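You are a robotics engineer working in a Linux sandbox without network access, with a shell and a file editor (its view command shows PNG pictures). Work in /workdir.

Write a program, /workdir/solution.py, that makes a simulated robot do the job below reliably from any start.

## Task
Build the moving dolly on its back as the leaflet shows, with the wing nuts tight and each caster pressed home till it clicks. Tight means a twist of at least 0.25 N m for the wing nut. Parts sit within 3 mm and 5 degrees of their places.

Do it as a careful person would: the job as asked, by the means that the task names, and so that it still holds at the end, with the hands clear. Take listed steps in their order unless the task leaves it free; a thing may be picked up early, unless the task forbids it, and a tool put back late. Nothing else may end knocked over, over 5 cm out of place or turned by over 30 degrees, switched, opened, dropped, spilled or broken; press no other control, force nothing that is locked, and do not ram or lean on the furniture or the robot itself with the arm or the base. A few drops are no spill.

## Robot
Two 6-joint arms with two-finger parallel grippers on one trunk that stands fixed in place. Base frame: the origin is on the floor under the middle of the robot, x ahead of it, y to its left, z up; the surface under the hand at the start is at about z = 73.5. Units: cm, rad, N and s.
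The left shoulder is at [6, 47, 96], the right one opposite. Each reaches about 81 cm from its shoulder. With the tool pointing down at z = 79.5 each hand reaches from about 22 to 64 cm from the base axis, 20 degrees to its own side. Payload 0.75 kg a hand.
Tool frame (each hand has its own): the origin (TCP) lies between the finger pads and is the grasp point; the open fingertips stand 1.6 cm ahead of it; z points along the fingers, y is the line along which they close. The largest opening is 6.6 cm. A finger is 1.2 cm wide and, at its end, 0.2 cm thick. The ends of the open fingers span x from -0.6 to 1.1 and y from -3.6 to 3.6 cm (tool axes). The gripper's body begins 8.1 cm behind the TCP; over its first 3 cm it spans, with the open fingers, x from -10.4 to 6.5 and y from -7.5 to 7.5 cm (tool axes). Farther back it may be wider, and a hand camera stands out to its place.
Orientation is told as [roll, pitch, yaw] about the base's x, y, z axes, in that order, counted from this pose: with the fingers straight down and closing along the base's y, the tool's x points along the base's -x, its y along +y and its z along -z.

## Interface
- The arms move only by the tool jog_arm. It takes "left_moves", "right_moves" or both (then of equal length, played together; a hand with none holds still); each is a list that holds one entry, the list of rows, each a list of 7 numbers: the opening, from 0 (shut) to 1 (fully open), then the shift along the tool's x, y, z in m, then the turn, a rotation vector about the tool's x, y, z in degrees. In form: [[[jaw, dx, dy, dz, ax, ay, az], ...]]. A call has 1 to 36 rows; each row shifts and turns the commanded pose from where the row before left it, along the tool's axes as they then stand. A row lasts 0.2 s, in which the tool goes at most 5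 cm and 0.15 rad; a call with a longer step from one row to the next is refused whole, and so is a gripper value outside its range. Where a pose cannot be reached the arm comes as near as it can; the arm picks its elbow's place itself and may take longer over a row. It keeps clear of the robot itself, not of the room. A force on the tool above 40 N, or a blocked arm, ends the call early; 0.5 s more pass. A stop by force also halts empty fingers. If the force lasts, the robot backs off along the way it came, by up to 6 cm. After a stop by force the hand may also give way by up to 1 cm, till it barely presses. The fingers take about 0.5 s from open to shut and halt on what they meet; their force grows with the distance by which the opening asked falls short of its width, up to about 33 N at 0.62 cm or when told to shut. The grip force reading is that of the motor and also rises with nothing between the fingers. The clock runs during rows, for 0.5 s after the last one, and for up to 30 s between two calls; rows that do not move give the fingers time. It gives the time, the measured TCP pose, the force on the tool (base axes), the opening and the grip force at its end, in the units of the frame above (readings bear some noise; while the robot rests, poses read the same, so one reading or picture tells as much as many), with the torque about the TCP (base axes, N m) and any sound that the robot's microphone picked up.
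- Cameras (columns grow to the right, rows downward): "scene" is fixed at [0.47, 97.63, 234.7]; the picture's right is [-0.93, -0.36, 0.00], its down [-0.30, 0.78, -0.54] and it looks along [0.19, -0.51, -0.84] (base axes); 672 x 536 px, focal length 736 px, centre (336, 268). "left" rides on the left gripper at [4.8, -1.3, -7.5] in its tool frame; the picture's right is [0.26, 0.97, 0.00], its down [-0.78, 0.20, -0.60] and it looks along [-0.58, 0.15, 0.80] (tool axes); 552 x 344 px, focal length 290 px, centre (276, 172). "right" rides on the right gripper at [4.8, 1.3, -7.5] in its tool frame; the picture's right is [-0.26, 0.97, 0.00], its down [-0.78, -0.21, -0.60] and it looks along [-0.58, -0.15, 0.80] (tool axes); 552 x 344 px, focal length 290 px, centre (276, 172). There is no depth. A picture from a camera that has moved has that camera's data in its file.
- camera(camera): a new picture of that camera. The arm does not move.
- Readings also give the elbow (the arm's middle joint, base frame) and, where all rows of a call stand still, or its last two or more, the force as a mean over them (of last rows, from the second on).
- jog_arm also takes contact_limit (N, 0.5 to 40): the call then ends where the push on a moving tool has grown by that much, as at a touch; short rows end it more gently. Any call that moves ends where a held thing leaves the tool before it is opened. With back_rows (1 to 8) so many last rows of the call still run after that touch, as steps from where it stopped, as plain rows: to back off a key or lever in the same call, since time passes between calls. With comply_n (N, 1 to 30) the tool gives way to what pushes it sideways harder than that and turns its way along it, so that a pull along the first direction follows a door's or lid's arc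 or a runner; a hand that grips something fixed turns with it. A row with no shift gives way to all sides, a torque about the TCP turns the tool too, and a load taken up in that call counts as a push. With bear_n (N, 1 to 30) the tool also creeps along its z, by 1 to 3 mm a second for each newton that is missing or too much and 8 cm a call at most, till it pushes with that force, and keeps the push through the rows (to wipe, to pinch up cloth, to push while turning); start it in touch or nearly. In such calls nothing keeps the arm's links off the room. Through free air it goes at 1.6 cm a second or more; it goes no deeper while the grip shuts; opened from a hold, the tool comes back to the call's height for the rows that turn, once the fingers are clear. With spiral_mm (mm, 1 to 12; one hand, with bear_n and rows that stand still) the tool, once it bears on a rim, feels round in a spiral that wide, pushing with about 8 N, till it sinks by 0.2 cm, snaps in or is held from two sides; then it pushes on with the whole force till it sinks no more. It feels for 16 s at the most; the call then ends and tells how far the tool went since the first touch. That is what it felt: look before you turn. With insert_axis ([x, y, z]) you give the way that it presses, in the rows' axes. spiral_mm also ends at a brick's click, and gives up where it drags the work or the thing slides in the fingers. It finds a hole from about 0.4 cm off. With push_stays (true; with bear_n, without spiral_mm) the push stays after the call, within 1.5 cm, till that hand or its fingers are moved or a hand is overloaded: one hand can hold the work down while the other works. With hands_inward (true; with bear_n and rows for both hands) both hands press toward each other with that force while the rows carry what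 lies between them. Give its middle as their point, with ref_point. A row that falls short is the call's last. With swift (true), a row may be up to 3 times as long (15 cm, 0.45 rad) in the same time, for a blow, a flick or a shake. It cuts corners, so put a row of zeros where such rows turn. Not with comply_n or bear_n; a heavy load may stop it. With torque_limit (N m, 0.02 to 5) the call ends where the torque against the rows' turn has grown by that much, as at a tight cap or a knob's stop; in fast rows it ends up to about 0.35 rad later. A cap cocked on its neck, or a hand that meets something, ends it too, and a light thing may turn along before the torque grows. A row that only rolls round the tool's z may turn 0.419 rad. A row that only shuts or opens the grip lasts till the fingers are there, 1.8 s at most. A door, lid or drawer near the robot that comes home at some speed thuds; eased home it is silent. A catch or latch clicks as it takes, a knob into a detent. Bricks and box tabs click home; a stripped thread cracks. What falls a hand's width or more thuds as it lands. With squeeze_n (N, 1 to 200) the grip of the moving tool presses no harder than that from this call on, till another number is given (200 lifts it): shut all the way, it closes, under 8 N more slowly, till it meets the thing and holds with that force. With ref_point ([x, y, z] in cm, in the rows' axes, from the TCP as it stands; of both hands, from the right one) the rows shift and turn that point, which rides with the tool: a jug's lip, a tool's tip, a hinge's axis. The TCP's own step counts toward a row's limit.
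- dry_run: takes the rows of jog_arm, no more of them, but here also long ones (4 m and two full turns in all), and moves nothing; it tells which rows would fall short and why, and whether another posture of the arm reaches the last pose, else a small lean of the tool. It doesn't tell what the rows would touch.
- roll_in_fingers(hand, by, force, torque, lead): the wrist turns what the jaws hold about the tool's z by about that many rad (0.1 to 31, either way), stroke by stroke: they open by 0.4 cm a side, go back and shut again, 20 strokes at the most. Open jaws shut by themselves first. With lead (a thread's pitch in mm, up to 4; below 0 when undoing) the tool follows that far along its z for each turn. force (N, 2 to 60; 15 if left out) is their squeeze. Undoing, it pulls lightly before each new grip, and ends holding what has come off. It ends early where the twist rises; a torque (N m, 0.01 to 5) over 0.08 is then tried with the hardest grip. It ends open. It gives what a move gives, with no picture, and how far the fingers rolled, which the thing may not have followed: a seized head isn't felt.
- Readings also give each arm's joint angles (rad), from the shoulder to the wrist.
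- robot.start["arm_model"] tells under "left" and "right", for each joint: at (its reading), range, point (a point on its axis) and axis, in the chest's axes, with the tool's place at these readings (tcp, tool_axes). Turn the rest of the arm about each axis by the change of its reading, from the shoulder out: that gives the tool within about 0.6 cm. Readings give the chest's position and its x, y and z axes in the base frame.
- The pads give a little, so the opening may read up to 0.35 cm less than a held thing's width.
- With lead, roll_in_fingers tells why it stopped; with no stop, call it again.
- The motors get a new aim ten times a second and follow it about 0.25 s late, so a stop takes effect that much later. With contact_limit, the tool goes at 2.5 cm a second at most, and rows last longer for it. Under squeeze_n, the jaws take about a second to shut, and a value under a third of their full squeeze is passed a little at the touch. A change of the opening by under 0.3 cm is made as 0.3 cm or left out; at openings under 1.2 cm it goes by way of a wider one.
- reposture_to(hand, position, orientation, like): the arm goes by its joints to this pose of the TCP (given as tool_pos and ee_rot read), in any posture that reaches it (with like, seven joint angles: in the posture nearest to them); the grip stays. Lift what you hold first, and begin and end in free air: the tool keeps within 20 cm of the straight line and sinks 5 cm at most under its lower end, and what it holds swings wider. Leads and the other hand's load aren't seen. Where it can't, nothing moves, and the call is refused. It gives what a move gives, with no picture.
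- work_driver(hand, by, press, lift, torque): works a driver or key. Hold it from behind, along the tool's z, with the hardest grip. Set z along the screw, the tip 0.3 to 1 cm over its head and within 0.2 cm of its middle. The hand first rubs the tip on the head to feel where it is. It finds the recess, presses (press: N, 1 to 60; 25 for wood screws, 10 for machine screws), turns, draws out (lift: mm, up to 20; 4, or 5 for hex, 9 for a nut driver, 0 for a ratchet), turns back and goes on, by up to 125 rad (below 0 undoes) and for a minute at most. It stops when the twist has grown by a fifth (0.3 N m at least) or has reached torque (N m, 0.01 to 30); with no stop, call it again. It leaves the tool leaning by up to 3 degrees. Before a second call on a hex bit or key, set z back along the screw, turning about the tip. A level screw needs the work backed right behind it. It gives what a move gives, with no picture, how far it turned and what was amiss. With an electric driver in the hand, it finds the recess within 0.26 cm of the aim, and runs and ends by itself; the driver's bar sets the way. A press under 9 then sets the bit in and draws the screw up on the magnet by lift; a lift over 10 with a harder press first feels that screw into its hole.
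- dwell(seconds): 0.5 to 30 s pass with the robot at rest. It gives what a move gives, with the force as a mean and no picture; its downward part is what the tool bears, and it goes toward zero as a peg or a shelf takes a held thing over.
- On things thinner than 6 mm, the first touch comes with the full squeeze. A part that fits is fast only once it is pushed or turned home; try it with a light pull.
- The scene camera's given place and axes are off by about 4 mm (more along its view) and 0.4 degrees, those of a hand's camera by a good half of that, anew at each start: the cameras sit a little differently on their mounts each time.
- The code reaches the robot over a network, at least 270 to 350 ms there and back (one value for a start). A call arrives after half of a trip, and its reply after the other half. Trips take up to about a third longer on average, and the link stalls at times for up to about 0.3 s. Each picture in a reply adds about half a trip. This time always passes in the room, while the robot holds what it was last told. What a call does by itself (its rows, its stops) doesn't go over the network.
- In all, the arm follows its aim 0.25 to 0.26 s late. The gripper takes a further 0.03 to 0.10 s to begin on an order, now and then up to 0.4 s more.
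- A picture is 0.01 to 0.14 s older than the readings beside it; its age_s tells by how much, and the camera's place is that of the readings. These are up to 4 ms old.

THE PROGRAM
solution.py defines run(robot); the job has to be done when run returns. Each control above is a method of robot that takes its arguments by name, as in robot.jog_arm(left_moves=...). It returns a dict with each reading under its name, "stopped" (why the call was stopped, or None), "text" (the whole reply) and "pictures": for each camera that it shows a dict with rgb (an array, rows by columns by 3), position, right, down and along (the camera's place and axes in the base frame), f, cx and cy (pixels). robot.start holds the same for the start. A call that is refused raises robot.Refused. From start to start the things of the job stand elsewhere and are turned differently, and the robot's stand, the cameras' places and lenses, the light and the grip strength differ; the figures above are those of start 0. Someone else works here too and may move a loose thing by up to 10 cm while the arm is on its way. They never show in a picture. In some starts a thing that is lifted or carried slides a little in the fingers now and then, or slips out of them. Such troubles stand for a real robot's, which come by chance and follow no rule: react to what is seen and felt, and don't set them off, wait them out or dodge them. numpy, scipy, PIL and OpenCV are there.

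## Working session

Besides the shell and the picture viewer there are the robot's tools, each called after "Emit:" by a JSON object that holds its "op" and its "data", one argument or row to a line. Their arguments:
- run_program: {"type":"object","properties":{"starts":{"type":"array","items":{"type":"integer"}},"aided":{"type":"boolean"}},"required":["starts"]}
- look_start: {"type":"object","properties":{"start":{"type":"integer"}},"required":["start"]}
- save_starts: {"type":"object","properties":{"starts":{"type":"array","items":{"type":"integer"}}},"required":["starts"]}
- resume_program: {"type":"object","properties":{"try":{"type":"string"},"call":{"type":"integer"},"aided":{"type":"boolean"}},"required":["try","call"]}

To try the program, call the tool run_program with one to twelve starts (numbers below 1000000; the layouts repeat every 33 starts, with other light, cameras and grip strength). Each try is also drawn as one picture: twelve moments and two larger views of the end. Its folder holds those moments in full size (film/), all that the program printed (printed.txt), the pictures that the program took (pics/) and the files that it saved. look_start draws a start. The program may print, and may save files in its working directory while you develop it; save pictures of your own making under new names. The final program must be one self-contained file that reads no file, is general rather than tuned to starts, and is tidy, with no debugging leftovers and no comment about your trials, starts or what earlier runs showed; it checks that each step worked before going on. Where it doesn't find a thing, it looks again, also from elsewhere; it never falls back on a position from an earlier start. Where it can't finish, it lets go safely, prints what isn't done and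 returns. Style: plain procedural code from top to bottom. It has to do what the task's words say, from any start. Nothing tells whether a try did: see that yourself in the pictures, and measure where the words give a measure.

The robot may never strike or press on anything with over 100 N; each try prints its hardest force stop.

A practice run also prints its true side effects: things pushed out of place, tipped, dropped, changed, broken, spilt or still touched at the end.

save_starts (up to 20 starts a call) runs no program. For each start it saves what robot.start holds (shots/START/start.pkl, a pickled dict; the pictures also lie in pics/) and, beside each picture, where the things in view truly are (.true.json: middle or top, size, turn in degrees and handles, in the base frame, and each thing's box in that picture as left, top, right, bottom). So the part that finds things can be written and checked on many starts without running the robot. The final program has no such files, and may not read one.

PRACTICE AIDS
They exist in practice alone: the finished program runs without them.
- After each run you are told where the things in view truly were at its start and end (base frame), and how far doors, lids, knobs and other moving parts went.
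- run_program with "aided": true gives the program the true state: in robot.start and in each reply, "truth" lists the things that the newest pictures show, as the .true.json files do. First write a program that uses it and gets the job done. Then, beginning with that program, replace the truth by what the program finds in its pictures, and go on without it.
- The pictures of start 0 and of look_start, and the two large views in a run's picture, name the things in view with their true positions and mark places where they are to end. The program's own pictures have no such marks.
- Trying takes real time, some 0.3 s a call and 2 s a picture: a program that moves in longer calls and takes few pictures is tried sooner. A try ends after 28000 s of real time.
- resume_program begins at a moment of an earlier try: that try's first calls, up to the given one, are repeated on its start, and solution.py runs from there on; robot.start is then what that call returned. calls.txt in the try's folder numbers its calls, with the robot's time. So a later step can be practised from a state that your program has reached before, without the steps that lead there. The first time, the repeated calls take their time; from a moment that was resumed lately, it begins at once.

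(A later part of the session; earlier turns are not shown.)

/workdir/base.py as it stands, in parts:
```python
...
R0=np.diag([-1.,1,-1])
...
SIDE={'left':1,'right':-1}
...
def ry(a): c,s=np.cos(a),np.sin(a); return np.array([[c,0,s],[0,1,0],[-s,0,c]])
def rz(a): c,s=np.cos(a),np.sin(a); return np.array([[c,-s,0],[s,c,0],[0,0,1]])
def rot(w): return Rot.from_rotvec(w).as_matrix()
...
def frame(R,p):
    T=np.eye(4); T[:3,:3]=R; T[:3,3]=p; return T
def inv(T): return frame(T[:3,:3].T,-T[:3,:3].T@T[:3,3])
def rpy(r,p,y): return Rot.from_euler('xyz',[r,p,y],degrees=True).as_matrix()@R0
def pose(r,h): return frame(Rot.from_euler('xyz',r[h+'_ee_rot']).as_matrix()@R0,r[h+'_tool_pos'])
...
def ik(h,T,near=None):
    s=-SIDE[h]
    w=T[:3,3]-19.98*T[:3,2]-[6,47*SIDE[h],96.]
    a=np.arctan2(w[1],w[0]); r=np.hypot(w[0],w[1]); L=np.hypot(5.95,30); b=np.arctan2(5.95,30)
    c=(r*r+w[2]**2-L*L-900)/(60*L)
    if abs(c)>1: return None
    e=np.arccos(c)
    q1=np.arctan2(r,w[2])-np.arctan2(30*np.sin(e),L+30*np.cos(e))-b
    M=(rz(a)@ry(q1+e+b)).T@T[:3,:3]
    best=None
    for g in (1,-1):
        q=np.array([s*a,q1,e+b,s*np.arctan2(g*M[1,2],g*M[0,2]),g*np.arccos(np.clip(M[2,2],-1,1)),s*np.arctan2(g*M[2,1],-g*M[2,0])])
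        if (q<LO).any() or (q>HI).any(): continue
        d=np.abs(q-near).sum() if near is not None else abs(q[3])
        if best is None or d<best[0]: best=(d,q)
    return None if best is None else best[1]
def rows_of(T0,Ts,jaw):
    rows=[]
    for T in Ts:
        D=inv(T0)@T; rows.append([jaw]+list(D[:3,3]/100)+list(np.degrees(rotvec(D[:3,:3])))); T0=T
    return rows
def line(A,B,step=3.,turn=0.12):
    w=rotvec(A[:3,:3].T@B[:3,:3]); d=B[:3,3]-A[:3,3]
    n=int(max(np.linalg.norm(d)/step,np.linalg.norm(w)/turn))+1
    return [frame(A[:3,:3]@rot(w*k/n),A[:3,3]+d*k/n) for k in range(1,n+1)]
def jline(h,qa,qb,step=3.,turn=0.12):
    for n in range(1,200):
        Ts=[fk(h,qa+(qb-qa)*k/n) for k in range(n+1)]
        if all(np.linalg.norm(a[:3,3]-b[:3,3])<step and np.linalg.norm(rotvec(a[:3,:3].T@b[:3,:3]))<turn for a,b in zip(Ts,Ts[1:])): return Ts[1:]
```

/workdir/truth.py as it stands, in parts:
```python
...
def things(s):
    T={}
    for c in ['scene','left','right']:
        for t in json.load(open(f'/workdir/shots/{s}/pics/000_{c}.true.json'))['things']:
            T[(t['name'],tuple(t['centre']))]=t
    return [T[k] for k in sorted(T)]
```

View /workdir/v/z.png

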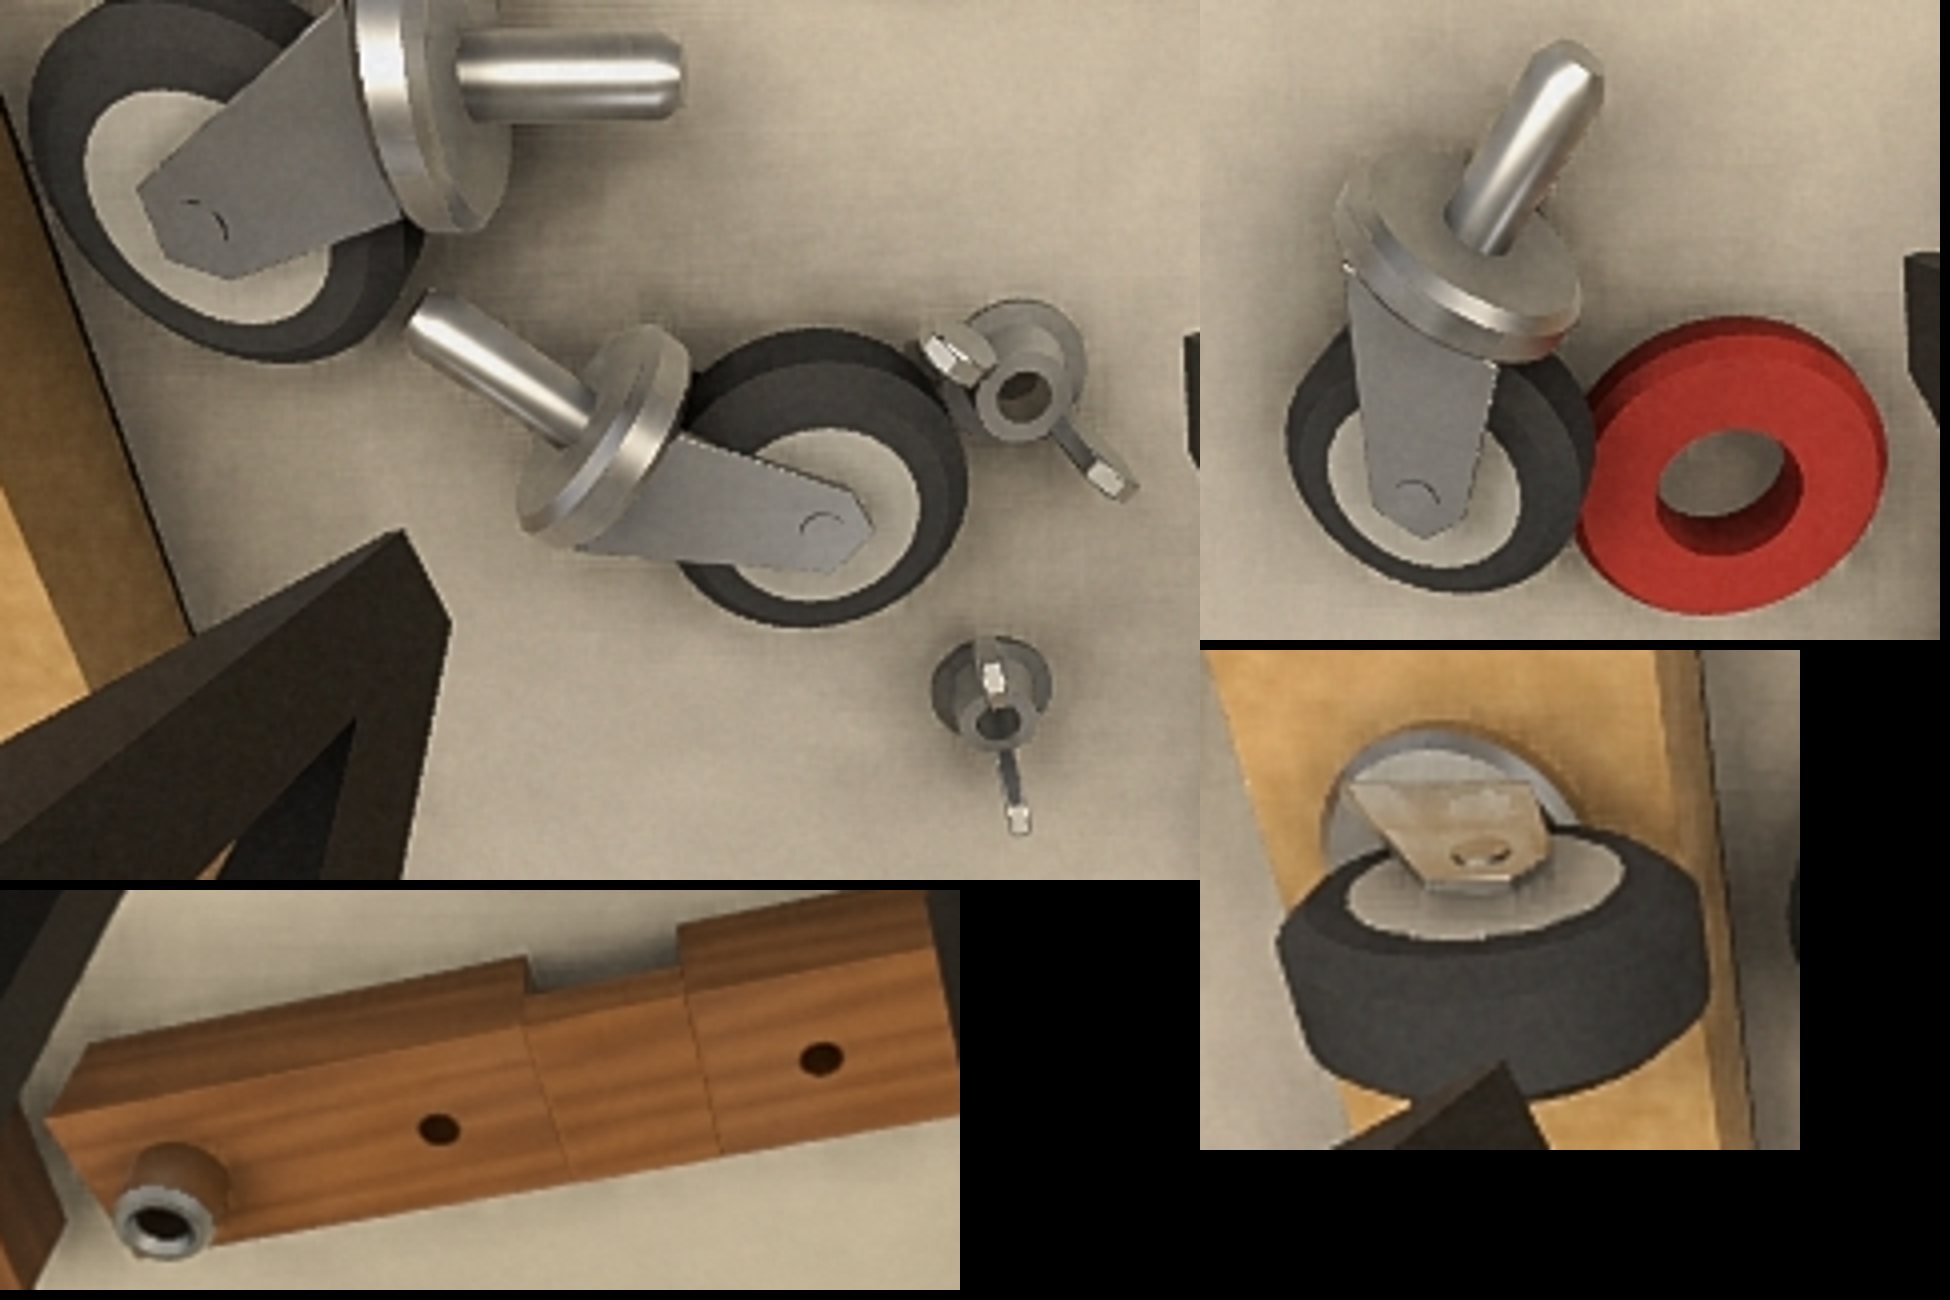

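```bash
cd /workdir && cat > vis.py <<'E'
import cv2
from scipy.spatial import ConvexHull
from base import *
TABLE,PINE,TEAK,BLUE,RED,STEEL,TYRE,HUB,HOLE,FINGER,PEG,BORE=range(12)
# log brightness, red over green, green over blue, against the table
TINT=np.array([[0,0,0],[-.15,.17,.38],[-.75,.38,.42],[-.5,-.5,-.5],[-.8,1.0,-.05],[-.25,-.03,-.05],[-1.1,-.05,-.08],[-.1,0,0],[-1.7,.3,.1],[-1.6,0,0],[-.5,.15,.25],[-.9,.6,-.05]])
OPPONENT=np.array([[.33,.34,.33],[2,-2,0],[0,2,-2.]])
def unit(v): return v/np.maximum(np.linalg.norm(v,axis=-1,keepdims=True),1e-9)
def apply(T,p): return np.asarray(p)@T[:3,:3].T+T[:3,3]
def shift(x=0,y=0,z=0): return frame(np.eye(3),[x,y,z])
def turn(R): return frame(R,0)
def solid(corners,stuff,points=np.zeros((0,3)),ways=np.zeros((0,3)),cone=None):
    planes=ConvexHull(corners,qhull_options='Qt').equations
    planes=planes[np.unique(planes.round(4),axis=0,return_index=True)[1]]
    mid=(corners.min(0)+corners.max(0))/2
    return dict(corners=corners,planes=planes,stuff=stuff,mid=mid,size=np.linalg.norm(corners-mid,axis=1).max(),points=points,ways=ways,cone=cone)
def loft(lower,upper,stuff,T=np.eye(4),gap=0.4):
    lower,upper=apply(T,lower),apply(T,upper)
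    pts,ways=[],[]
    for a,b in [*zip(lower,np.roll(lower,1,0)),*zip(upper,np.roll(upper,1,0)),*zip(lower,upper)]:
        n=max(1,round(np.linalg.norm(b-a)/gap+0.013))
        pts+=[a+(b-a)*(k+.5)/n for k in range(n)]; ways+=[unit(b-a)]*n
    return [solid(np.vstack([lower,upper]),stuff,np.array(pts),np.array(ways))]
def prism(outline,z0,z1,stuff,T=np.eye(4),gap=0.4):
    return loft([(*p,z0) for p in outline],[(*p,z1) for p in outline],stuff,T,gap)
def block(x0,x1,y0,y1,z0,z1,stuff,gap=0.5):
    return prism([(x0,y0),(x1,y0),(x1,y1),(x0,y1)],z0,z1,stuff,gap=gap)
def turned(profile,stuff,T=np.eye(4),n=24):
    a=np.arange(n)*2*np.pi/n
    out=np.c_[np.cos(a),np.sin(a),0*a]; way=np.c_[-np.sin(a),np.cos(a),0*a]@T[:3,:3].T
    solids=[]
    for k,((r0,z0),(r1,z1)) in enumerate(zip(profile,profile[1:])):
        rims=apply(T,np.vstack([out*r0+[0,0,z0],out*r1+[0,0,z1]]))
        first=n if k or z1-z0<0.03 else 0
        solids.append(solid(rims,stuff,rims[first:],np.vstack([way,way])[first:],(T,r0,z0,r1,z1) if z1-z0>0.1 else None))
    return solids
def spot(x,y,z,r,stuff=HOLE,n=16): return turned([(r,z-0.01),(r,z+0.01)],stuff,shift(x,y),n)

def cast(eye,rays,things):
    depth=np.full(len(rays),1e4); stuff=np.full(len(rays),TABLE); face=np.zeros((len(rays),3)); owner=np.full(len(rays),-1)
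    for k,t in enumerate(things):
        o=apply(inv(t['T']),eye); d=rays@t['T'][:3,:3]
        for s in t['shape']:
            m=s['mid']-o
            idx=np.flatnonzero(d@m>np.sqrt(m@m-s['size']**2)) if m@m>s['size']**2 else np.arange(len(d))
            if not len(idx): continue
            slope=d[idx]@s['planes'][:,:3].T; slope[slope==0]=1e-9
            at=-(s['planes'][:,:3]@o+s['planes'][:,3])/slope
            ins=np.where(slope<0,at,-1e9); j=ins.argmax(1); near=ins[np.arange(len(j)),j]
            hit=(near<np.where(slope>0,at,1e9).min(1))&(near>0)&(near<depth[idx])
            idx=idx[hit]; depth[idx]=near[hit]; stuff[idx]=s['stuff']; owner[idx]=k; face[idx]=s['planes'][j[hit],:3]@t['T'][:3,:3].T
    return depth,stuff,face,owner
def project(view,p):
    q=apply(inv(view['T']),p); return q[...,:2]/np.maximum(q[...,2:],1e-3)*view['f']+view['c']
def rays_of(view,px):
    px=np.asarray(px,float)
    return unit(np.concatenate([(px-view['c'])/view['f'],np.ones(px.shape[:-1]+(1,))],-1))@view['T'][:3,:3].T
def outline(thing,eye):
    pts,ways=[],[]
    o=apply(inv(thing['T']),eye)
    for s in thing['shape']:
        pts.append(s['points']); ways.append(s['ways'])
        if s['cone']:
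            T,r0,z0,r1,z1=s['cone']; e=apply(inv(T),o)
            half=np.arccos(np.clip((r0+(r1-r0)*(e[2]-z0)/(z1-z0))/np.hypot(e[0],e[1]),-1,1))
            n=max(1,round((z1-z0)/0.25+0.013)); k=(np.arange(n)[:,None]+.5)/n
            for a in np.arctan2(e[1],e[0])+np.array([half,-half]):
                lo,hi=apply(T,[[r0*np.cos(a),r0*np.sin(a),z0],[r1*np.cos(a),r1*np.sin(a),z1]])
                pts.append(lo+(hi-lo)*k); ways.append(np.tile(unit(hi-lo)*(0<half<np.pi),(n,1)))
    return apply(thing['T'],np.vstack(pts)),np.vstack(ways)@thing['T'][:3,:3].T
def make_view(pic):
    R=np.array([pic['right'],pic['down'],pic['along']]).T; u,_,v=np.linalg.svd(R)
    return dict(T=frame(u@v,pic['position']),f=pic['f'],c=np.array([pic['cx'],pic['cy']])-0.5,rgb=pic['rgb'],img=cv2.GaussianBlur(pic['rgb'].astype(np.float32),(0,0),0.6))
def edges(view,things,used,reach):
    """The visible edge points of the things in used, each with how well the picture shows such an edge along its normal."""
    eye=view['T'][:3,3]; h,w=view['img'].shape[:2]
    parts=[outline(things[k],eye) for k in used]
    who=np.concatenate([np.full(len(p),k) for k,(p,_) in zip(used,parts)])
    X=np.vstack([p for p,_ in parts]); W=np.vstack([p for _,p in parts]); ids=np.arange(len(X))
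    px=project(view,X); along=project(view,X+0.01*W)-px; z=(X-eye)@view['T'][:3,2]
    ok=(z>1)&(px>3).all(1)&(px<[w-4,h-4]).all(1)&(np.linalg.norm(along,axis=1)>1e-4)
    X,who,px,along,z,ids=X[ok],who[ok],px[ok],unit(along[ok]),z[ok],ids[ok]
    n=along@[[0,1],[-1,0]]; m=len(X)
    depth,stuff,face,owner=cast(eye,rays_of(view,np.vstack([px,px-1.1*n,px+1.1*n,px-4*n,px+4*n])),things)
    depth,stuff,face,owner=depth.reshape(5,m),stuff.reshape(5,m),face.reshape(5,m,3),owner.reshape(5,m)
    mine=np.array([things[k]['shape'][0]['stuff']==FINGER for k in who],bool)
    crease=((face[1]*face[2]).sum(1)<0.75)|(abs(depth[1]-depth[2])>0.6+z*0.02)
    ok=(depth[0]>np.linalg.norm(X-eye,axis=1)-0.12)&((stuff[1]!=stuff[2])|crease&~mine)&(mine|(stuff!=FINGER).all(0))&((owner[1]==who)|(owner[2]==who))
    X,who,px,along,z,n,stuff,ids=X[ok],who[ok],px[ok],along[ok],z[ok],n[ok],stuff[:,ok],ids[ok]
    s=np.arange(-reach-1,reach+1.01,0.5)
    if not len(X): return None
    at=(px[:,None]+s[:,None]*n[:,None]).astype(np.float32)
    prof=sum(cv2.remap(view['img'],at+(k*along[:,None]).astype(np.float32),None,cv2.INTER_LINEAR,borderMode=cv2.BORDER_REPLICATE) for k in (-1,0,1))/3
    grad=((prof[:,2:]-prof[:,:-2])/(cv2.blur(prof,(13,1))[:,1:-1]+25))@OPPONENT.T
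    step=(TINT[stuff[2]]-TINT[stuff[1]])*[1,2,2]
    shiny=(stuff[1]==STEEL)|(stuff[2]==STEEL)
    step[shiny&(abs(step[:,0])<0.7),0]=0
    step[(stuff[1]+stuff[2]==PINE),0]=0
    sure=np.linalg.norm(step,axis=1)>0.35
    score=np.where(sure[:,None],np.einsum('psc,pc->ps',grad,unit(step)),abs(grad[...,0]))
    score=np.maximum(score,0)
    weight=np.where(sure,1.0,0.35)
    ray=(px-view['c'])/view['f']
    pull=(np.c_[n,-(n*ray).sum(1)]*(view['f']/z)[:,None])@view['T'][:3,:3].T
    return dict(X=X,who=who,px=px,n=n,s=s[1:-1],score=score,weight=weight,pull=pull,ids=ids,stuff=stuff[1:3])
def peaks(e,at,width):
    """For each edge point the best ridge of the score near the offset at: its offset and its strength."""
    sc=e['score']; mid=sc[:,1:-1]; s=e['s'][1:-1]
    top=(mid>=sc[:,:-2])&(mid>sc[:,2:])
    strength=mid/(mid+0.06)
    j=(top*np.sqrt(mid)*strength*np.exp(-0.5*((s-at[:,None])/width)**2)).argmax(1); i=np.arange(len(j))
    a,b,c=sc[i,j],sc[i,j+1],sc[i,j+2]
    return s[j]+0.25*(a-c)/np.minimum(a-2*b+c,-1e-9)*top[i,j],(strength*top)[i,j]
def twist(x,P):
    """The motion x = (shift, turn), told in the frame P."""
    return P@frame(rot(x[3:]),x[:3])@inv(P)
def fit(view,things,used,free,reaches=(8,4,2.5),tries=0):
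    """free: list of (members, pivot frame, six spreads); members are indices into things, or 'eye'."""
    sigma=np.concatenate([f[2] for f in free]).astype(float)
    total=np.zeros(len(sigma)); rng=np.random.default_rng(0)
    for reach in reaches:
        e=edges(view,things,used,reach)
        if e is None or len(e['X'])<8: return None
        cols=[]
        for members,P,_ in free:
            on=np.isin(e['who'],[m for m in members if m!='eye']).astype(float)-('eye' in members)
            cols.append(on[:,None]*np.c_[e['pull']@P[:3,:3],np.cross(e['X']-P[:3,3],e['pull'])@P[:3,:3]])
        A=np.hstack(cols)*sigma; x=np.zeros(len(sigma)); width=reach/2
        if tries:
            soft=e['score']/(e['score']+0.12)*e['weight'][:,None]; spread=1.0; pool=x[None]
            for blur in (reach/5,reach/8,reach/12,reach/20):
                field=cv2.GaussianBlur(cv2.dilate(soft,np.ones((1,2*int(blur)+1))),(0,1),max(blur,1.5))
                field[:,[0,-1]]=0
                cand=np.vstack([pool,pool[rng.integers(len(pool),size=tries)]+spread*rng.normal(size=(tries,len(x)))])
                j=np.clip(((cand@A.T-e['s'][0])*2+.5).astype(int),0,len(e['s'])-1)
                value=field[np.arange(len(A)),j].mean(1)-0.002*((cand+total)**2).sum(1)
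                pool=cand[np.argsort(-value)[:20]]; spread*=0.4
            x=pool[0]; width=max(reach/8,1.5); tries=0
        for _ in range(6):
            at,strength=peaks(e,A@x,width)
            w=e['weight']*strength/(1+((at-A@x)/(0.6*width))**2)**2
            H=(A.T*w)@A/max(width,1)**2
            x=np.linalg.solve(H+np.eye(len(x)),(A.T*w)@at/max(width,1)**2-total)
            width=max(width*0.75,0.8)
        total+=x
        for k,(members,P,_) in enumerate(free):
            M=twist((x*sigma)[6*k:6*k+6],P)
            for m in members:
                t=view if m=='eye' else things[m]; t['T']=M@t['T']
    miss=at-A@x; good=(abs(miss)<1.2)*(strength>0.35)
    e.update(miss=miss,w=w,good=good,cov=np.linalg.inv(H+np.eye(len(x)))*np.outer(sigma,sigma),info=H/np.outer(sigma+1e-12,sigma+1e-12),moved=total*sigma,
             match={k:(good*e['weight'])[e['who']==k].sum()/max(e['weight'][e['who']==k].sum(),1e-6) for k in used},count={k:int(good[e['who']==k].sum()) for k in used})
    return e
E
cat > shapes.py <<'E'
from vis import *
G=dict(deck_t=1.5,stud_x=16.5,stud_y=4.5,stud_r=0.4,stud_top=5.3,peg_x=9.,peg_r=0.4,peg_top=2.9,
       rail_h=2.6,rail_w=2.3,notch_w=1.7,notch_h=1.7,rail_hole=0.47,boss_y=10.2,boss_r=1.1,bore_r=0.55,boss_top=4.4,spine_hole=0.47,spine_hx=9.,rail_hy=4.5,stand_a=3.5,stand_b=10.5,stand_r=0.6,stand_h=3.4)
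def deck(g=G):
    s=block(-19,19,-12.5,12.5,0,g['deck_t'],PINE,0.8)
    for x in (-1,1):
        s+=turned([(g['peg_r'],g['deck_t']),(g['peg_r'],g['peg_top'])],PEG,shift(x*g['peg_x']),12)
        for y in (-1,1): s+=turned([(g['stud_r'],g['deck_t']),(g['stud_r'],g['stud_top'])],STEEL,shift(x*g['stud_x'],y*g['stud_y']),12)
    return s
def rail(g=G):
    w,h=g['rail_w'],g['rail_h']
    s=block(-w,w,-g['notch_w'],g['notch_w'],g['notch_h'],h,TEAK)+block(-w,w,g['notch_w'],12.5,0,h,TEAK)+block(-w,w,-12.5,-g['notch_w'],0,h,TEAK)
    for y in (-1,1):
        s+=spot(0,y*g['rail_hy'],h,g['rail_hole'])+turned([(g['boss_r'],h),(g['boss_r'],g['boss_top']-0.02)],TEAK,shift(0,y*g['boss_y']))
        s+=spot(0,y*g['boss_y'],g['boss_top']-0.01,g['boss_r'],STEEL,24)+spot(0,y*g['boss_y'],g['boss_top'],g['bore_r'])
    return s
def spine(g=G):
    return block(-18.8,18.8,-1.5,1.5,0,1.6,BLUE)+spot(g['spine_hx'],0,1.6,g['spine_hole'])+spot(-g['spine_hx'],0,1.6,g['spine_hole'])
def stand(g=G):
    s=block(-3,3,-14,14,0,g['stand_h'],PINE,0.7)
    for y in (-g['stand_b'],-g['stand_a'],g['stand_a'],g['stand_b']): s+=spot(0,y,g['stand_h'],g['stand_r'])
    return s
def draw(view,things,used=None,scale=2,crop=None,e=None):
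    im=view['rgb'].copy(); x0,y0=(crop or (0,0))[:2]
    if crop: im=im[crop[1]:crop[3],crop[0]:crop[2]]
    im=cv2.resize(im,None,fx=scale,fy=scale,interpolation=cv2.INTER_CUBIC)
    e=e or edges(view,things,used if used is not None else range(len(things)),2)
    if e:
        for k,p in enumerate(e['px']):
            c=(0,255,0) if 'good' not in e or e['good'][k] else (255,0,255)
            cv2.circle(im,tuple(np.round(((p-[x0,y0]+.5)*scale-.5)*16).astype(int)),16,c,-1,cv2.LINE_AA,4)
    return im
def sheet(ims,out,cols=3):
    h=max(i.shape[0] for i in ims);w=max(i.shape[1] for i in ims)
    W=np.zeros((h*((len(ims)+cols-1)//cols),w*cols,3),np.uint8)
    for k,i in enumerate(ims): W[(k//cols)*h:(k//cols)*h+i.shape[0],(k%cols)*w:(k%cols)*w+i.shape[1]]=i
    cv2.imwrite(out,W[...,::-1])
E
python3 - <<'E'
from shapes import *
np.set_printoptions(precision=3,suppress=True,linewidth=170)
for s in (0,1,2,3):
    st=pickle.load(open(f'shots/{s}/start.pkl','rb'))
    for h in SIDE:
        v=make_view(st['pictures'][h]); print(h,v['f'],(inv(pose(st,h))@v['T'])[:3].ravel())
ims=[]
for s in (1,2,3,4,5,6):
    st=pickle.load(open(f'shots/{s}/start.pkl','rb'))
    ims.append(cv2.resize(st['pictures']['left']['rgb'][50:200,120:440],None,fx=2,fy=2))
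sheet(ims,'v/m.png')
E
```

```text
left 290.3 [ 0.257 -0.776 -0.576  4.76   0.966  0.206  0.154 -1.248 -0.001 -0.596  0.803 -7.553]
right 290.3 [-0.256 -0.776 -0.576  4.768  0.967 -0.205 -0.153  1.287  0.001 -0.596  0.803 -7.523]
left 290.3 [ 0.256 -0.777 -0.575  4.729  0.967  0.206  0.153 -1.233 -0.    -0.595  0.804 -7.552]
right 290.3 [-0.255 -0.777 -0.576  4.721  0.967 -0.204 -0.153  1.257  0.002 -0.596  0.803 -7.523]
left 290.3 [ 0.254 -0.776 -0.577  4.811  0.967  0.204  0.153 -1.219 -0.001 -0.597  0.802 -7.525]
right 290.3 [-0.256 -0.775 -0.577  4.775  0.967 -0.206 -0.152  1.307 -0.001 -0.597  0.802 -7.527]
left 290.3 [ 0.257 -0.775 -0.577  4.798  0.966  0.206  0.155 -1.318 -0.001 -0.598  0.802 -7.546]
right 290.3 [-0.256 -0.776 -0.577  4.814  0.967 -0.206 -0.151  1.257 -0.002 -0.596  0.803 -7.562]
```

View /workdir/v/m.png

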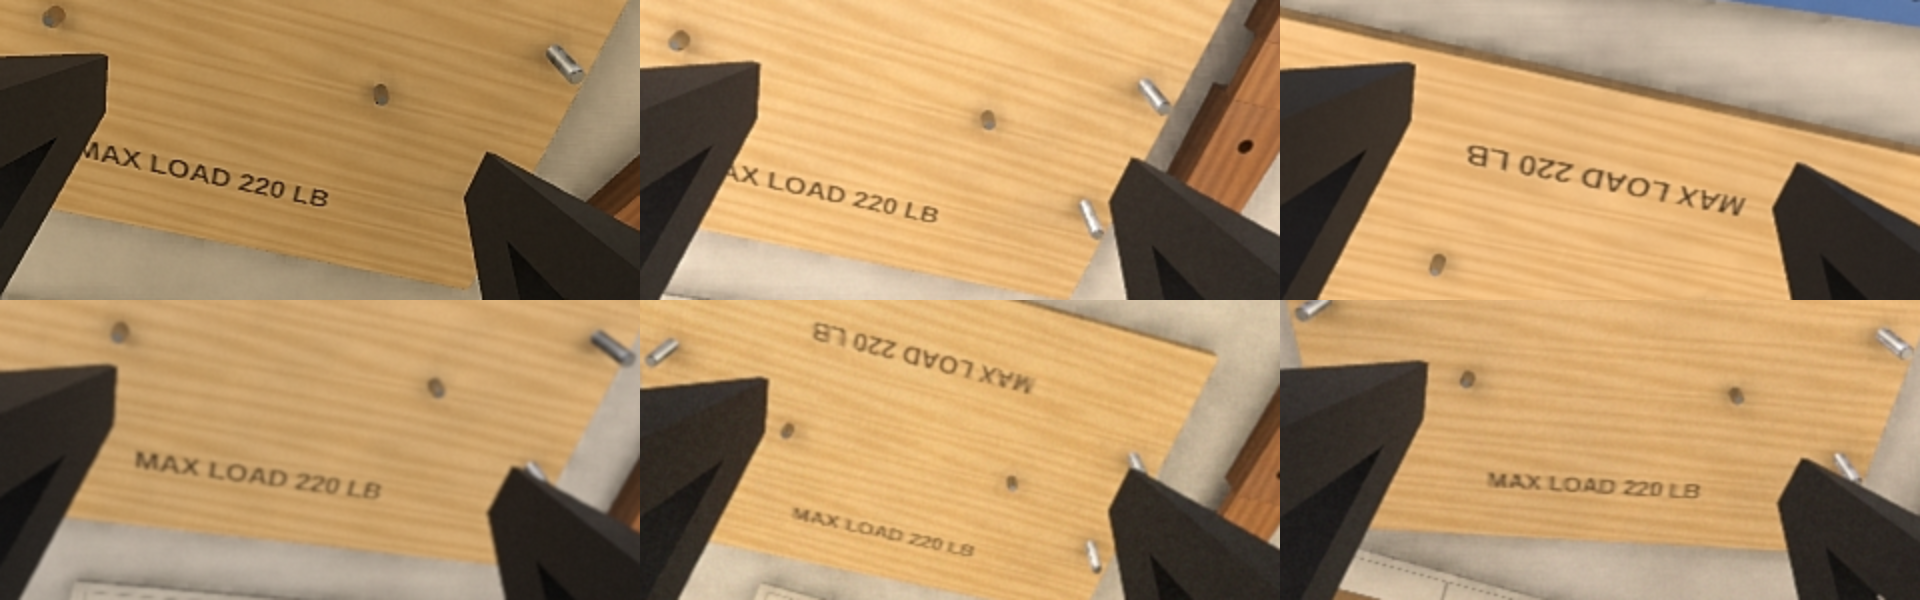

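```bash
cd /workdir && cat > ex3.py <<'E'
def run(robot):
    np.set_printoptions(precision=2,suppress=True,linewidth=170)
    log=[dict(kind='start',r=robot.start)]
    cmd={h:pose(robot.start,h) for h in SIDE}; last={'r':robot.start}
    def play(h,Ts,jaw):
        while Ts:
            r=robot.jog_arm(**{h+'_moves':[rows_of(cmd[h],Ts[:36],jaw)]}); cmd[h]=Ts[:36][-1]; Ts=Ts[36:]
            if r['stopped'] or 'out of reach' in r['text']: print(r['text'][-300:]); cmd[h]=pose(r,h); break
        last['r']=r
        return r
    def go(h,T,jaw=1.0):
        qa=ik(h,cmd[h]); qb=ik(h,T)
        if qb is None or qb[2]<0.5 or qb[4]<0.4 or abs(qb[5])>2.8: return False
        for up in (0,4,8,12):
            A=cmd[h].copy();B=T.copy();A[2,3]+=up;B[2,3]+=up
            if ik(h,A) is None or ik(h,B) is None: return False
            Ts=(line(cmd[h],A) if up else [])+jline(h,ik(h,A),ik(h,B))+(line(B,T) if up else [])
            if min(t[2,3] for t in Ts)>=min(cmd[h][2,3],T[2,3],86)-0.01 and (up or min(cmd[h][2,3],T[2,3])>86): break
        r=play(h,Ts,jaw)
        log.append(dict(kind='move',h=h,cmd=T,qc=qb,r=r))
        return True
    def snap(h):
        r=robot.camera(camera=h); log.append(dict(kind='pic',h=h,r=r,at=last['r']))
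    def look(h,p,dist,az,tilt,spin=0,low=82):
        R=rz(np.radians(az))@ry(-np.radians(tilt))@rz(np.radians(spin))@R0
        T=frame(R,np.array(p)-R@[0,0,dist])
        if T[2,3]<low: T[2,3]=low
        if T[0,3]>52 and abs(T[1,3])<35: return False
        if go(h,T): snap(h); return True
    tr=robot.start['truth']
    deck=[t for t in tr if t['name']=='dolly deck'][0]['centre']
    rng=np.random.default_rng(2)
    go('right',frame(rpy(0,0,0),[30,-47,100]))
    for h in ('left','right'):
        s=SIDE[h]; n=0
        while n<16:
            p=np.array(deck)+[rng.uniform(-12,2),s*rng.uniform(6,20),0]
            n+=bool(look(h,p,rng.uniform(10,24),-s*rng.uniform(-30,100),rng.uniform(-15,30),rng.uniform(-70,70)))
        if h=='left':
            go(h,frame(rpy(0,0,0),[42,2,84])) or go(h,frame(rpy(0,-10,-30),[38,6,84]))
            for jaw in (1,0.8,0.6,0.4,0.2,0):
                play(h,[cmd[h]]*4,jaw); snap(h); print(jaw,last['r']['left_width'])
        go(h,frame(rpy(0,0,0),[30,47*s,100]))
    for name,m in (('stem caster',5),('wing nut',4),('bumper ring',2)):
        for t in [t for t in tr if t['name']==name and t['centre'][0]<53][:2]:
            n=0
            for k in range(60):
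                n+=bool(look('right',t['centre'],rng.uniform(4,7),rng.uniform(-130,130),rng.uniform(-25,30),0,80.5))
                if n>=m: break
    pickle.dump(log,open('log.pkl','wb'))
E
sed -i 's/    for g in (1,-1):/    for g in (1,):/' base.py; cat base.py ex3.py > solution.py
```

```text
(no output)
```

Emit:
{"op": "run_program", "data": {
  "starts": [2,22],
  "aided": true
}}

```text
start 2: the program ran to its end; ended at 267 s after 124 calls; force stops 0; side effects: none; picture: runs/005_start2/film.png
truly, at the start (base frame, cm): dolly deck middle [43.2, -0.1, 76.1], turned -90.0 degrees; dolly spine middle [21.7, -9.6, 74.3], turned -90.0 degrees; dolly rail middle [36.6, 23.7, 75.7], turned -88.0 degrees; dolly rail middle [49.2, 42.4, 75.7], turned -109.0 degrees; bumper ring middle [24.3, -34.5, 74.2], turned -107.0 degrees; bumper ring middle [38.1, -33.4, 74.2], turned -97.0 degrees; bumper ring middle [51.2, -34.3, 74.2], turned 86.0 degrees; bumper ring middle [65.3, -26.0, 74.2], turned 87.0 degrees; wing nut middle [32.1, -23.5, 74.7], turned 37.0 degrees; stem caster middle [24.6, -50.1, 75.1], turned -13.0 degrees; wing nut middle [39.5, -24.0, 74.7], turned -96.0 degrees; stem caster middle [52.6, -50.5, 75.2], turned -169.0 degrees; wing nut middle [46.0, -24.5, 74.7], turned -89.0 degrees; stem caster middle [67.9, -35.7, 75.1], turned -158.0 degrees; wing nut middle [57.4, -27.1, 74.7], turned 41.0 degrees; stem caster middle [40.5, -53.2, 75.1], turned 94.0 degrees
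truly, at the end (base frame, cm): dolly deck middle [43.2, -0.1, 76.1], turned -90.0 degrees; dolly spine middle [21.7, -9.6, 74.3], turned -90.0 degrees; dolly rail middle [36.6, 23.7, 75.7], turned -88.0 degrees; dolly rail middle [49.2, 42.4, 75.7], turned -109.0 degrees; bumper ring middle [24.3, -34.5, 74.2], turned -107.0 degrees; bumper ring middle [38.1, -33.4, 74.2], turned -97.0 degrees; bumper ring middle [51.2, -34.3, 74.2], turned 86.0 degrees; bumper ring middle [65.3, -26.0, 74.2], turned 87.0 degrees; wing nut middle [32.1, -23.5, 74.7], turned 37.0 degrees; stem caster middle [24.6, -50.1, 75.1], turned -13.0 degrees; wing nut middle [39.5, -24.0, 74.7], turned -96.0 degrees; stem caster middle [52.6, -50.5, 75.2], turned -169.0 degrees; wing nut middle [46.0, -24.5, 74.7], turned -89.0 degrees; stem caster middle [67.9, -35.7, 75.1], turned -158.0 degrees; wing nut middle [57.4, -27.1, 74.7], turned 41.0 degrees; stem caster middle [40.5, -53.2, 75.1], turned 94.0 degrees
1 6.6
0.8 5.3
0.6 4.0
0.4 2.6
0.2 1.3
0 0.0

start 22: the program ran to its end; ended at 268 s after 124 calls; force stops 0; side effects: none; picture: runs/005_start22/film.png
truly, at the start (base frame, cm): dolly deck middle [49.6, 1.1, 76.1], turned -90.0 degrees; dolly spine middle [27.3, -0.7, 74.3], turned -89.0 degrees; dolly rail middle [48.6, 25.8, 75.7], turned -83.0 degrees; dolly rail middle [57.6, 42.2, 75.7], turned -62.0 degrees; bumper ring middle [41.8, -33.7, 74.2], turned -67.0 degrees; bumper ring middle [31.8, -29.8, 74.2], turned 22.0 degrees; bumper ring middle [51.6, -35.0, 74.2], turned -90.0 degrees; bumper ring middle [59.8, -34.7, 74.2], turned 62.0 degrees; wing nut middle [39.9, -25.1, 74.7], turned -56.0 degrees; stem caster middle [36.4,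 -42.0, 78.6], turned 90.0 degrees; stem caster middle [38.1, -54.2, 75.1], turned -145.0 degrees; wing nut middle [52.6, -28.2, 74.7], turned -99.0 degrees; stem caster middle [73.2, -49.1, 75.1], turned 119.0 degrees; wing nut middle [62.3, -26.8, 74.7], turned -142.0 degrees; stem caster middle [55.5, -54.0, 75.1], turned -152.0 degrees; caster stand middle [47.5, -43.0, 75.2], turned -90.0 degrees
truly, at the end (base frame, cm): dolly deck middle [49.6, 1.1, 76.1], turned -90.0 degrees; dolly spine middle [27.3, -0.7, 74.3], turned -89.0 degrees; dolly rail middle [48.6, 25.8, 75.7], turned -83.0 degrees; dolly rail middle [57.6, 42.2, 75.7], turned -62.0 degrees; bumper ring middle [41.8, -33.7, 74.2], turned -67.0 degrees; bumper ring middle [31.8, -29.8, 74.2], turned 22.0 degrees; bumper ring middle [51.6, -35.0, 74.2], turned -90.0 degrees; bumper ring middle [59.8, -34.7, 74.2], turned 62.0 degrees; wing nut middle [39.9, -25.1, 74.7], turned -56.0 degrees; stem caster middle [36.4, -42.0, 78.6], turned 90.0 degrees; wing nut middle [45.3, -24.1, 74.7], turned -94.0 degrees; stem caster middle [38.1, -54.2, 75.1], turned -145.0 degrees; wing nut middle [52.6, -28.2, 74.7], turned -99.0 degrees; stem caster middle [73.2, -49.1, 75.1], turned 119.0 degrees; wing nut middle [62.3, -26.8, 74.7], turned -142.0 degrees; stem caster middle [55.5, -54.0, 75.1], turned -152.0 degrees
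1 6.61
0.8 5.29
0.6 4.0
0.4 2.59
0.2 1.3
0 0.0
```

```bash
cd /workdir && python3 - <<'E'
from shapes import *
log=pickle.load(open('runs/005_start2/log.pkl','rb'))
P=[e for e in log if e['kind']=='pic']
F=[e for e in P if e['h']=='left'][-6:]
ims=[]
for e in [F[0],F[2],F[3],F[5]]:
    im=e['r']['pictures']['left']['rgb'].astype(float)/255
    im=(im**0.45*255).astype(np.uint8); im=cv2.resize(im,None,fx=1.75,fy=1.75,interpolation=cv2.INTER_CUBIC)
    for x in range(0,552,50): cv2.line(im,(int((x+.5)*1.75),0),(int((x+.5)*1.75),8),(255,0,0)); cv2.putText(im,str(x),(int(x*1.75),20),0,.4,(255,0,0))
    for y in range(0,344,50): cv2.line(im,(0,int((y+.5)*1.75)),(8,int((y+.5)*1.75)),(255,0,0)); cv2.putText(im,str(y),(10,int(y*1.75)+4),0,.4,(255,0,0))
    ims.append(im)
sheet(ims,'v/m.png',2)
E
```

```text
(no output)
```

View /workdir/v/m.png

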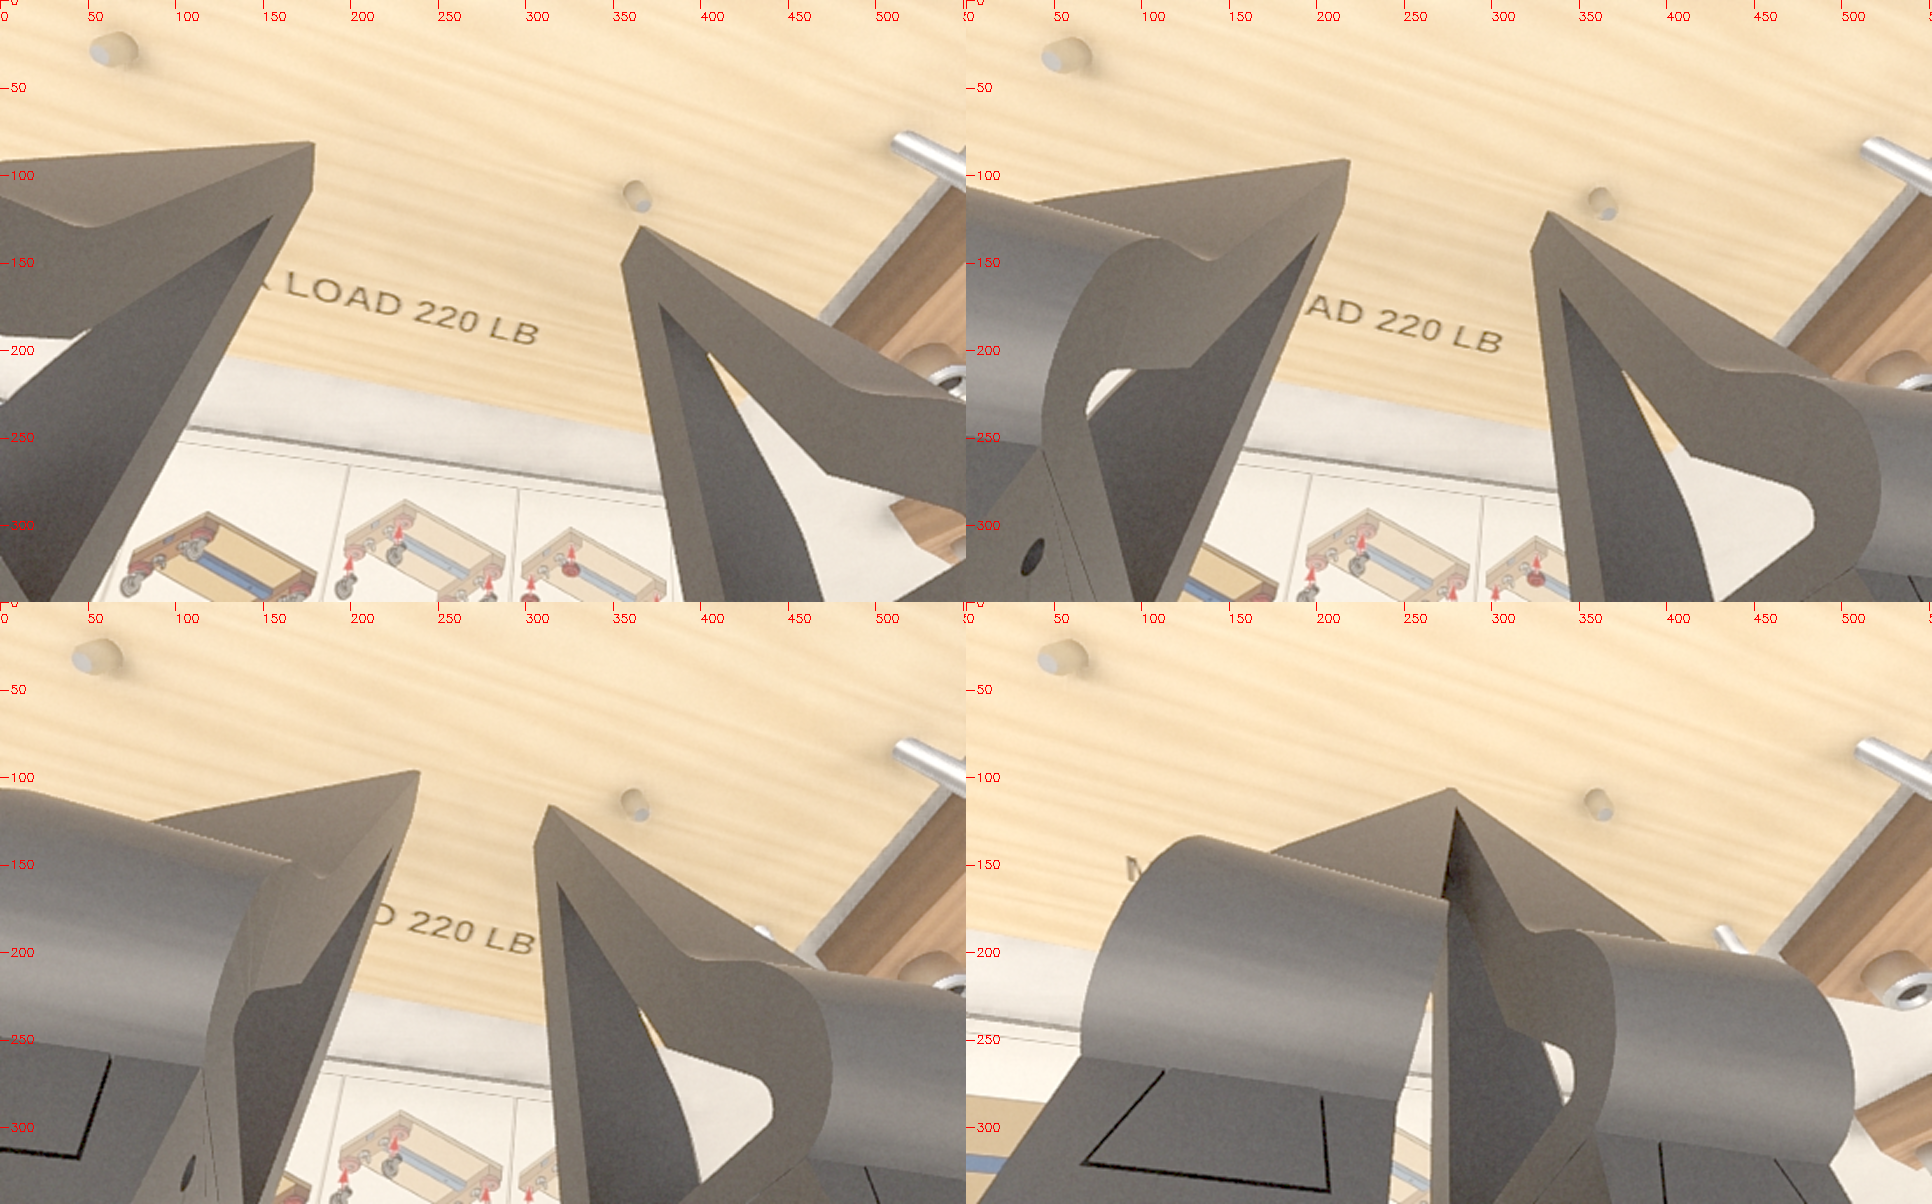

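```bash
cd /workdir && python3 - <<'E'
from shapes import *
np.set_printoptions(precision=2,suppress=True,linewidth=170)
log=pickle.load(open('runs/005_start2/log.pkl','rb'))
P=[e for e in log if e['kind']=='pic']
M={h:np.mean([inv(pose(e['at'],h))@make_view(e['r']['pictures'][h])['T'] for e in P if e['h']==h],0) for h in SIDE}
np.set_printoptions(precision=4);print(M, [np.std([inv(pose(e['at'],h))@make_view(e['r']['pictures'][h])['T'] for e in P if e['h']==h],0)[:3,3] for h in SIDE]);np.set_printoptions(precision=2)
v=dict(T=M['left'],f=290.3,c=np.array([275.5,171.5]))
def bp(px,y):
    d=rays_of(v,np.array(px)/1.75-.5); o=v['T'][:3,3]; return o+d*((y-o[1])/d[:,1])[:,None]
print(bp([(315,142),(313,189),(80,602),(90,228),(273,214),(90,331)],-3.3))
print(bp([(641,226),(621,264),(683,602),(860,390),(659,303),(828,474),(966,402)],3.3))
print(bp([(583,211),(564,252),(609,602),(745,369),(830,372),(880,395),(910,440),(914,500),(888,570),(724,457),(845,500)],2.0))
print(bp([(384,159),(379,202),(195,602),(245,260),(170,238),(120,275),(85,350),(77,450)],-2.0))
# triangulate outer points: same finger point at two openings
def tri(pa,ya,pb,yb):
    A=np.zeros((3,3));b=np.zeros(3)
    for p,y in((pa,ya),(pb,yb)):
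        d=rays_of(v,np.array(p)/1.75-.5); o=v['T'][:3,3]-[0,y,0]; Q=np.eye(3)-np.outer(d,d); A+=Q;b+=Q@o
    return np.linalg.solve(A,b)
print('tip',tri((315,142),-3.3,(486,186),0),tri((641,226),3.3,(486,186),0))
print('corner',tri((202,465),-1.3,(432,498),0), tri((77,450),-2,(432,498),0))
print('hump outer',bp([(232,233),(115,455)],-1.6), bp([(232,233),(115,455)],-1.5),bp([(864,562),(760,345),(885,470)],1.6))
print('outer edge', bp([(305,250)],-1.0),bp([(305,250)],-1.5),bp([(305,250)],-2.0), bp([(0,162)],-4.3),bp([(0,162)],-4.8),bp([(0,162)],-5.3))
E
```

```text
{'left': array([[ 0.2547, -0.7757, -0.5774,  4.7831],
       [ 0.967 ,  0.2045,  0.1518, -1.2429],
       [ 0.0004, -0.597 ,  0.8022, -7.533 ],
       [ 0.    ,  0.    ,  0.    ,  1.    ]]), 'right': array([[-0.2569, -0.7754, -0.5768,  4.7563],
       [ 0.9664, -0.2063, -0.1531,  1.2774],
       [-0.0003, -0.5968,  0.8024, -7.511 ],
       [ 0.    ,  0.    ,  0.    ,  1.    ]])} [array([0.0303, 0.0397, 0.0319]), array([0.0314, 0.0368, 0.0377])]
[[ 1.07 -3.3   1.23]
 [ 0.12 -3.3   1.32]
 [-0.38 -3.3  -5.67]
 [ 2.6  -3.3  -4.61]
 [ 0.79 -3.3  -0.96]
 [ 1.89 -3.3  -4.83]]
[[ 0.66  3.3   2.05]
 [-0.35  3.3   2.08]
 [-1.73  3.3  -4.41]
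 [ 2.15  3.3  -4.03]
 [ 0.2   3.3  -0.08]
 [ 1.32  3.3  -4.43]
 [ 2.78  3.3  -4.74]]
[[ 0.65  2.    2.09]
 [-0.45  2.    2.21]
 [-1.38  2.   -4.7 ]
 [ 2.15  2.   -4.08]
 [ 2.81  2.   -4.76]
 [ 2.99  2.   -5.16]
 [ 2.95  2.   -5.5 ]
 [ 2.73  2.   -5.78]
 [ 2.31  2.   -6.  ]
 [ 1.44  2.   -4.55]
 [ 2.32  2.   -5.53]]
[[ 1.47 -2.    0.28]
 [ 0.57 -2.    0.55]
 [ 1.53 -2.   -6.3 ]
 [ 3.27 -2.   -5.51]
 [ 3.75 -2.   -6.12]
 [ 3.79 -2.   -6.39]
 [ 3.68 -2.   -6.57]
 [ 3.42 -2.   -6.69]]
tip [ 0.81 -0.14  1.81] [ 0.8  -0.14  1.75]
corner [ 2.05 -0.84 -5.81] [ 1.95 -0.82 -5.76]
hump outer [[ 4.18 -1.6  -6.64]
 [ 4.05 -1.6  -7.08]] [[ 4.35 -1.5  -6.89]
 [ 4.26 -1.5  -7.2 ]] [[ 2.51  1.6  -6.1 ]
 [ 2.72  1.6  -4.47]
 [ 2.95  1.6  -5.79]]
outer edge [[ 5.47 -1.   -8.54]] [[ 4.05 -1.5  -6.47]] [[ 2.64 -2.   -4.39]] [[ 2.53 -4.3  -3.95]] [[ 2.16 -4.8  -3.36]] [[ 1.79 -5.3  -2.78]]
```

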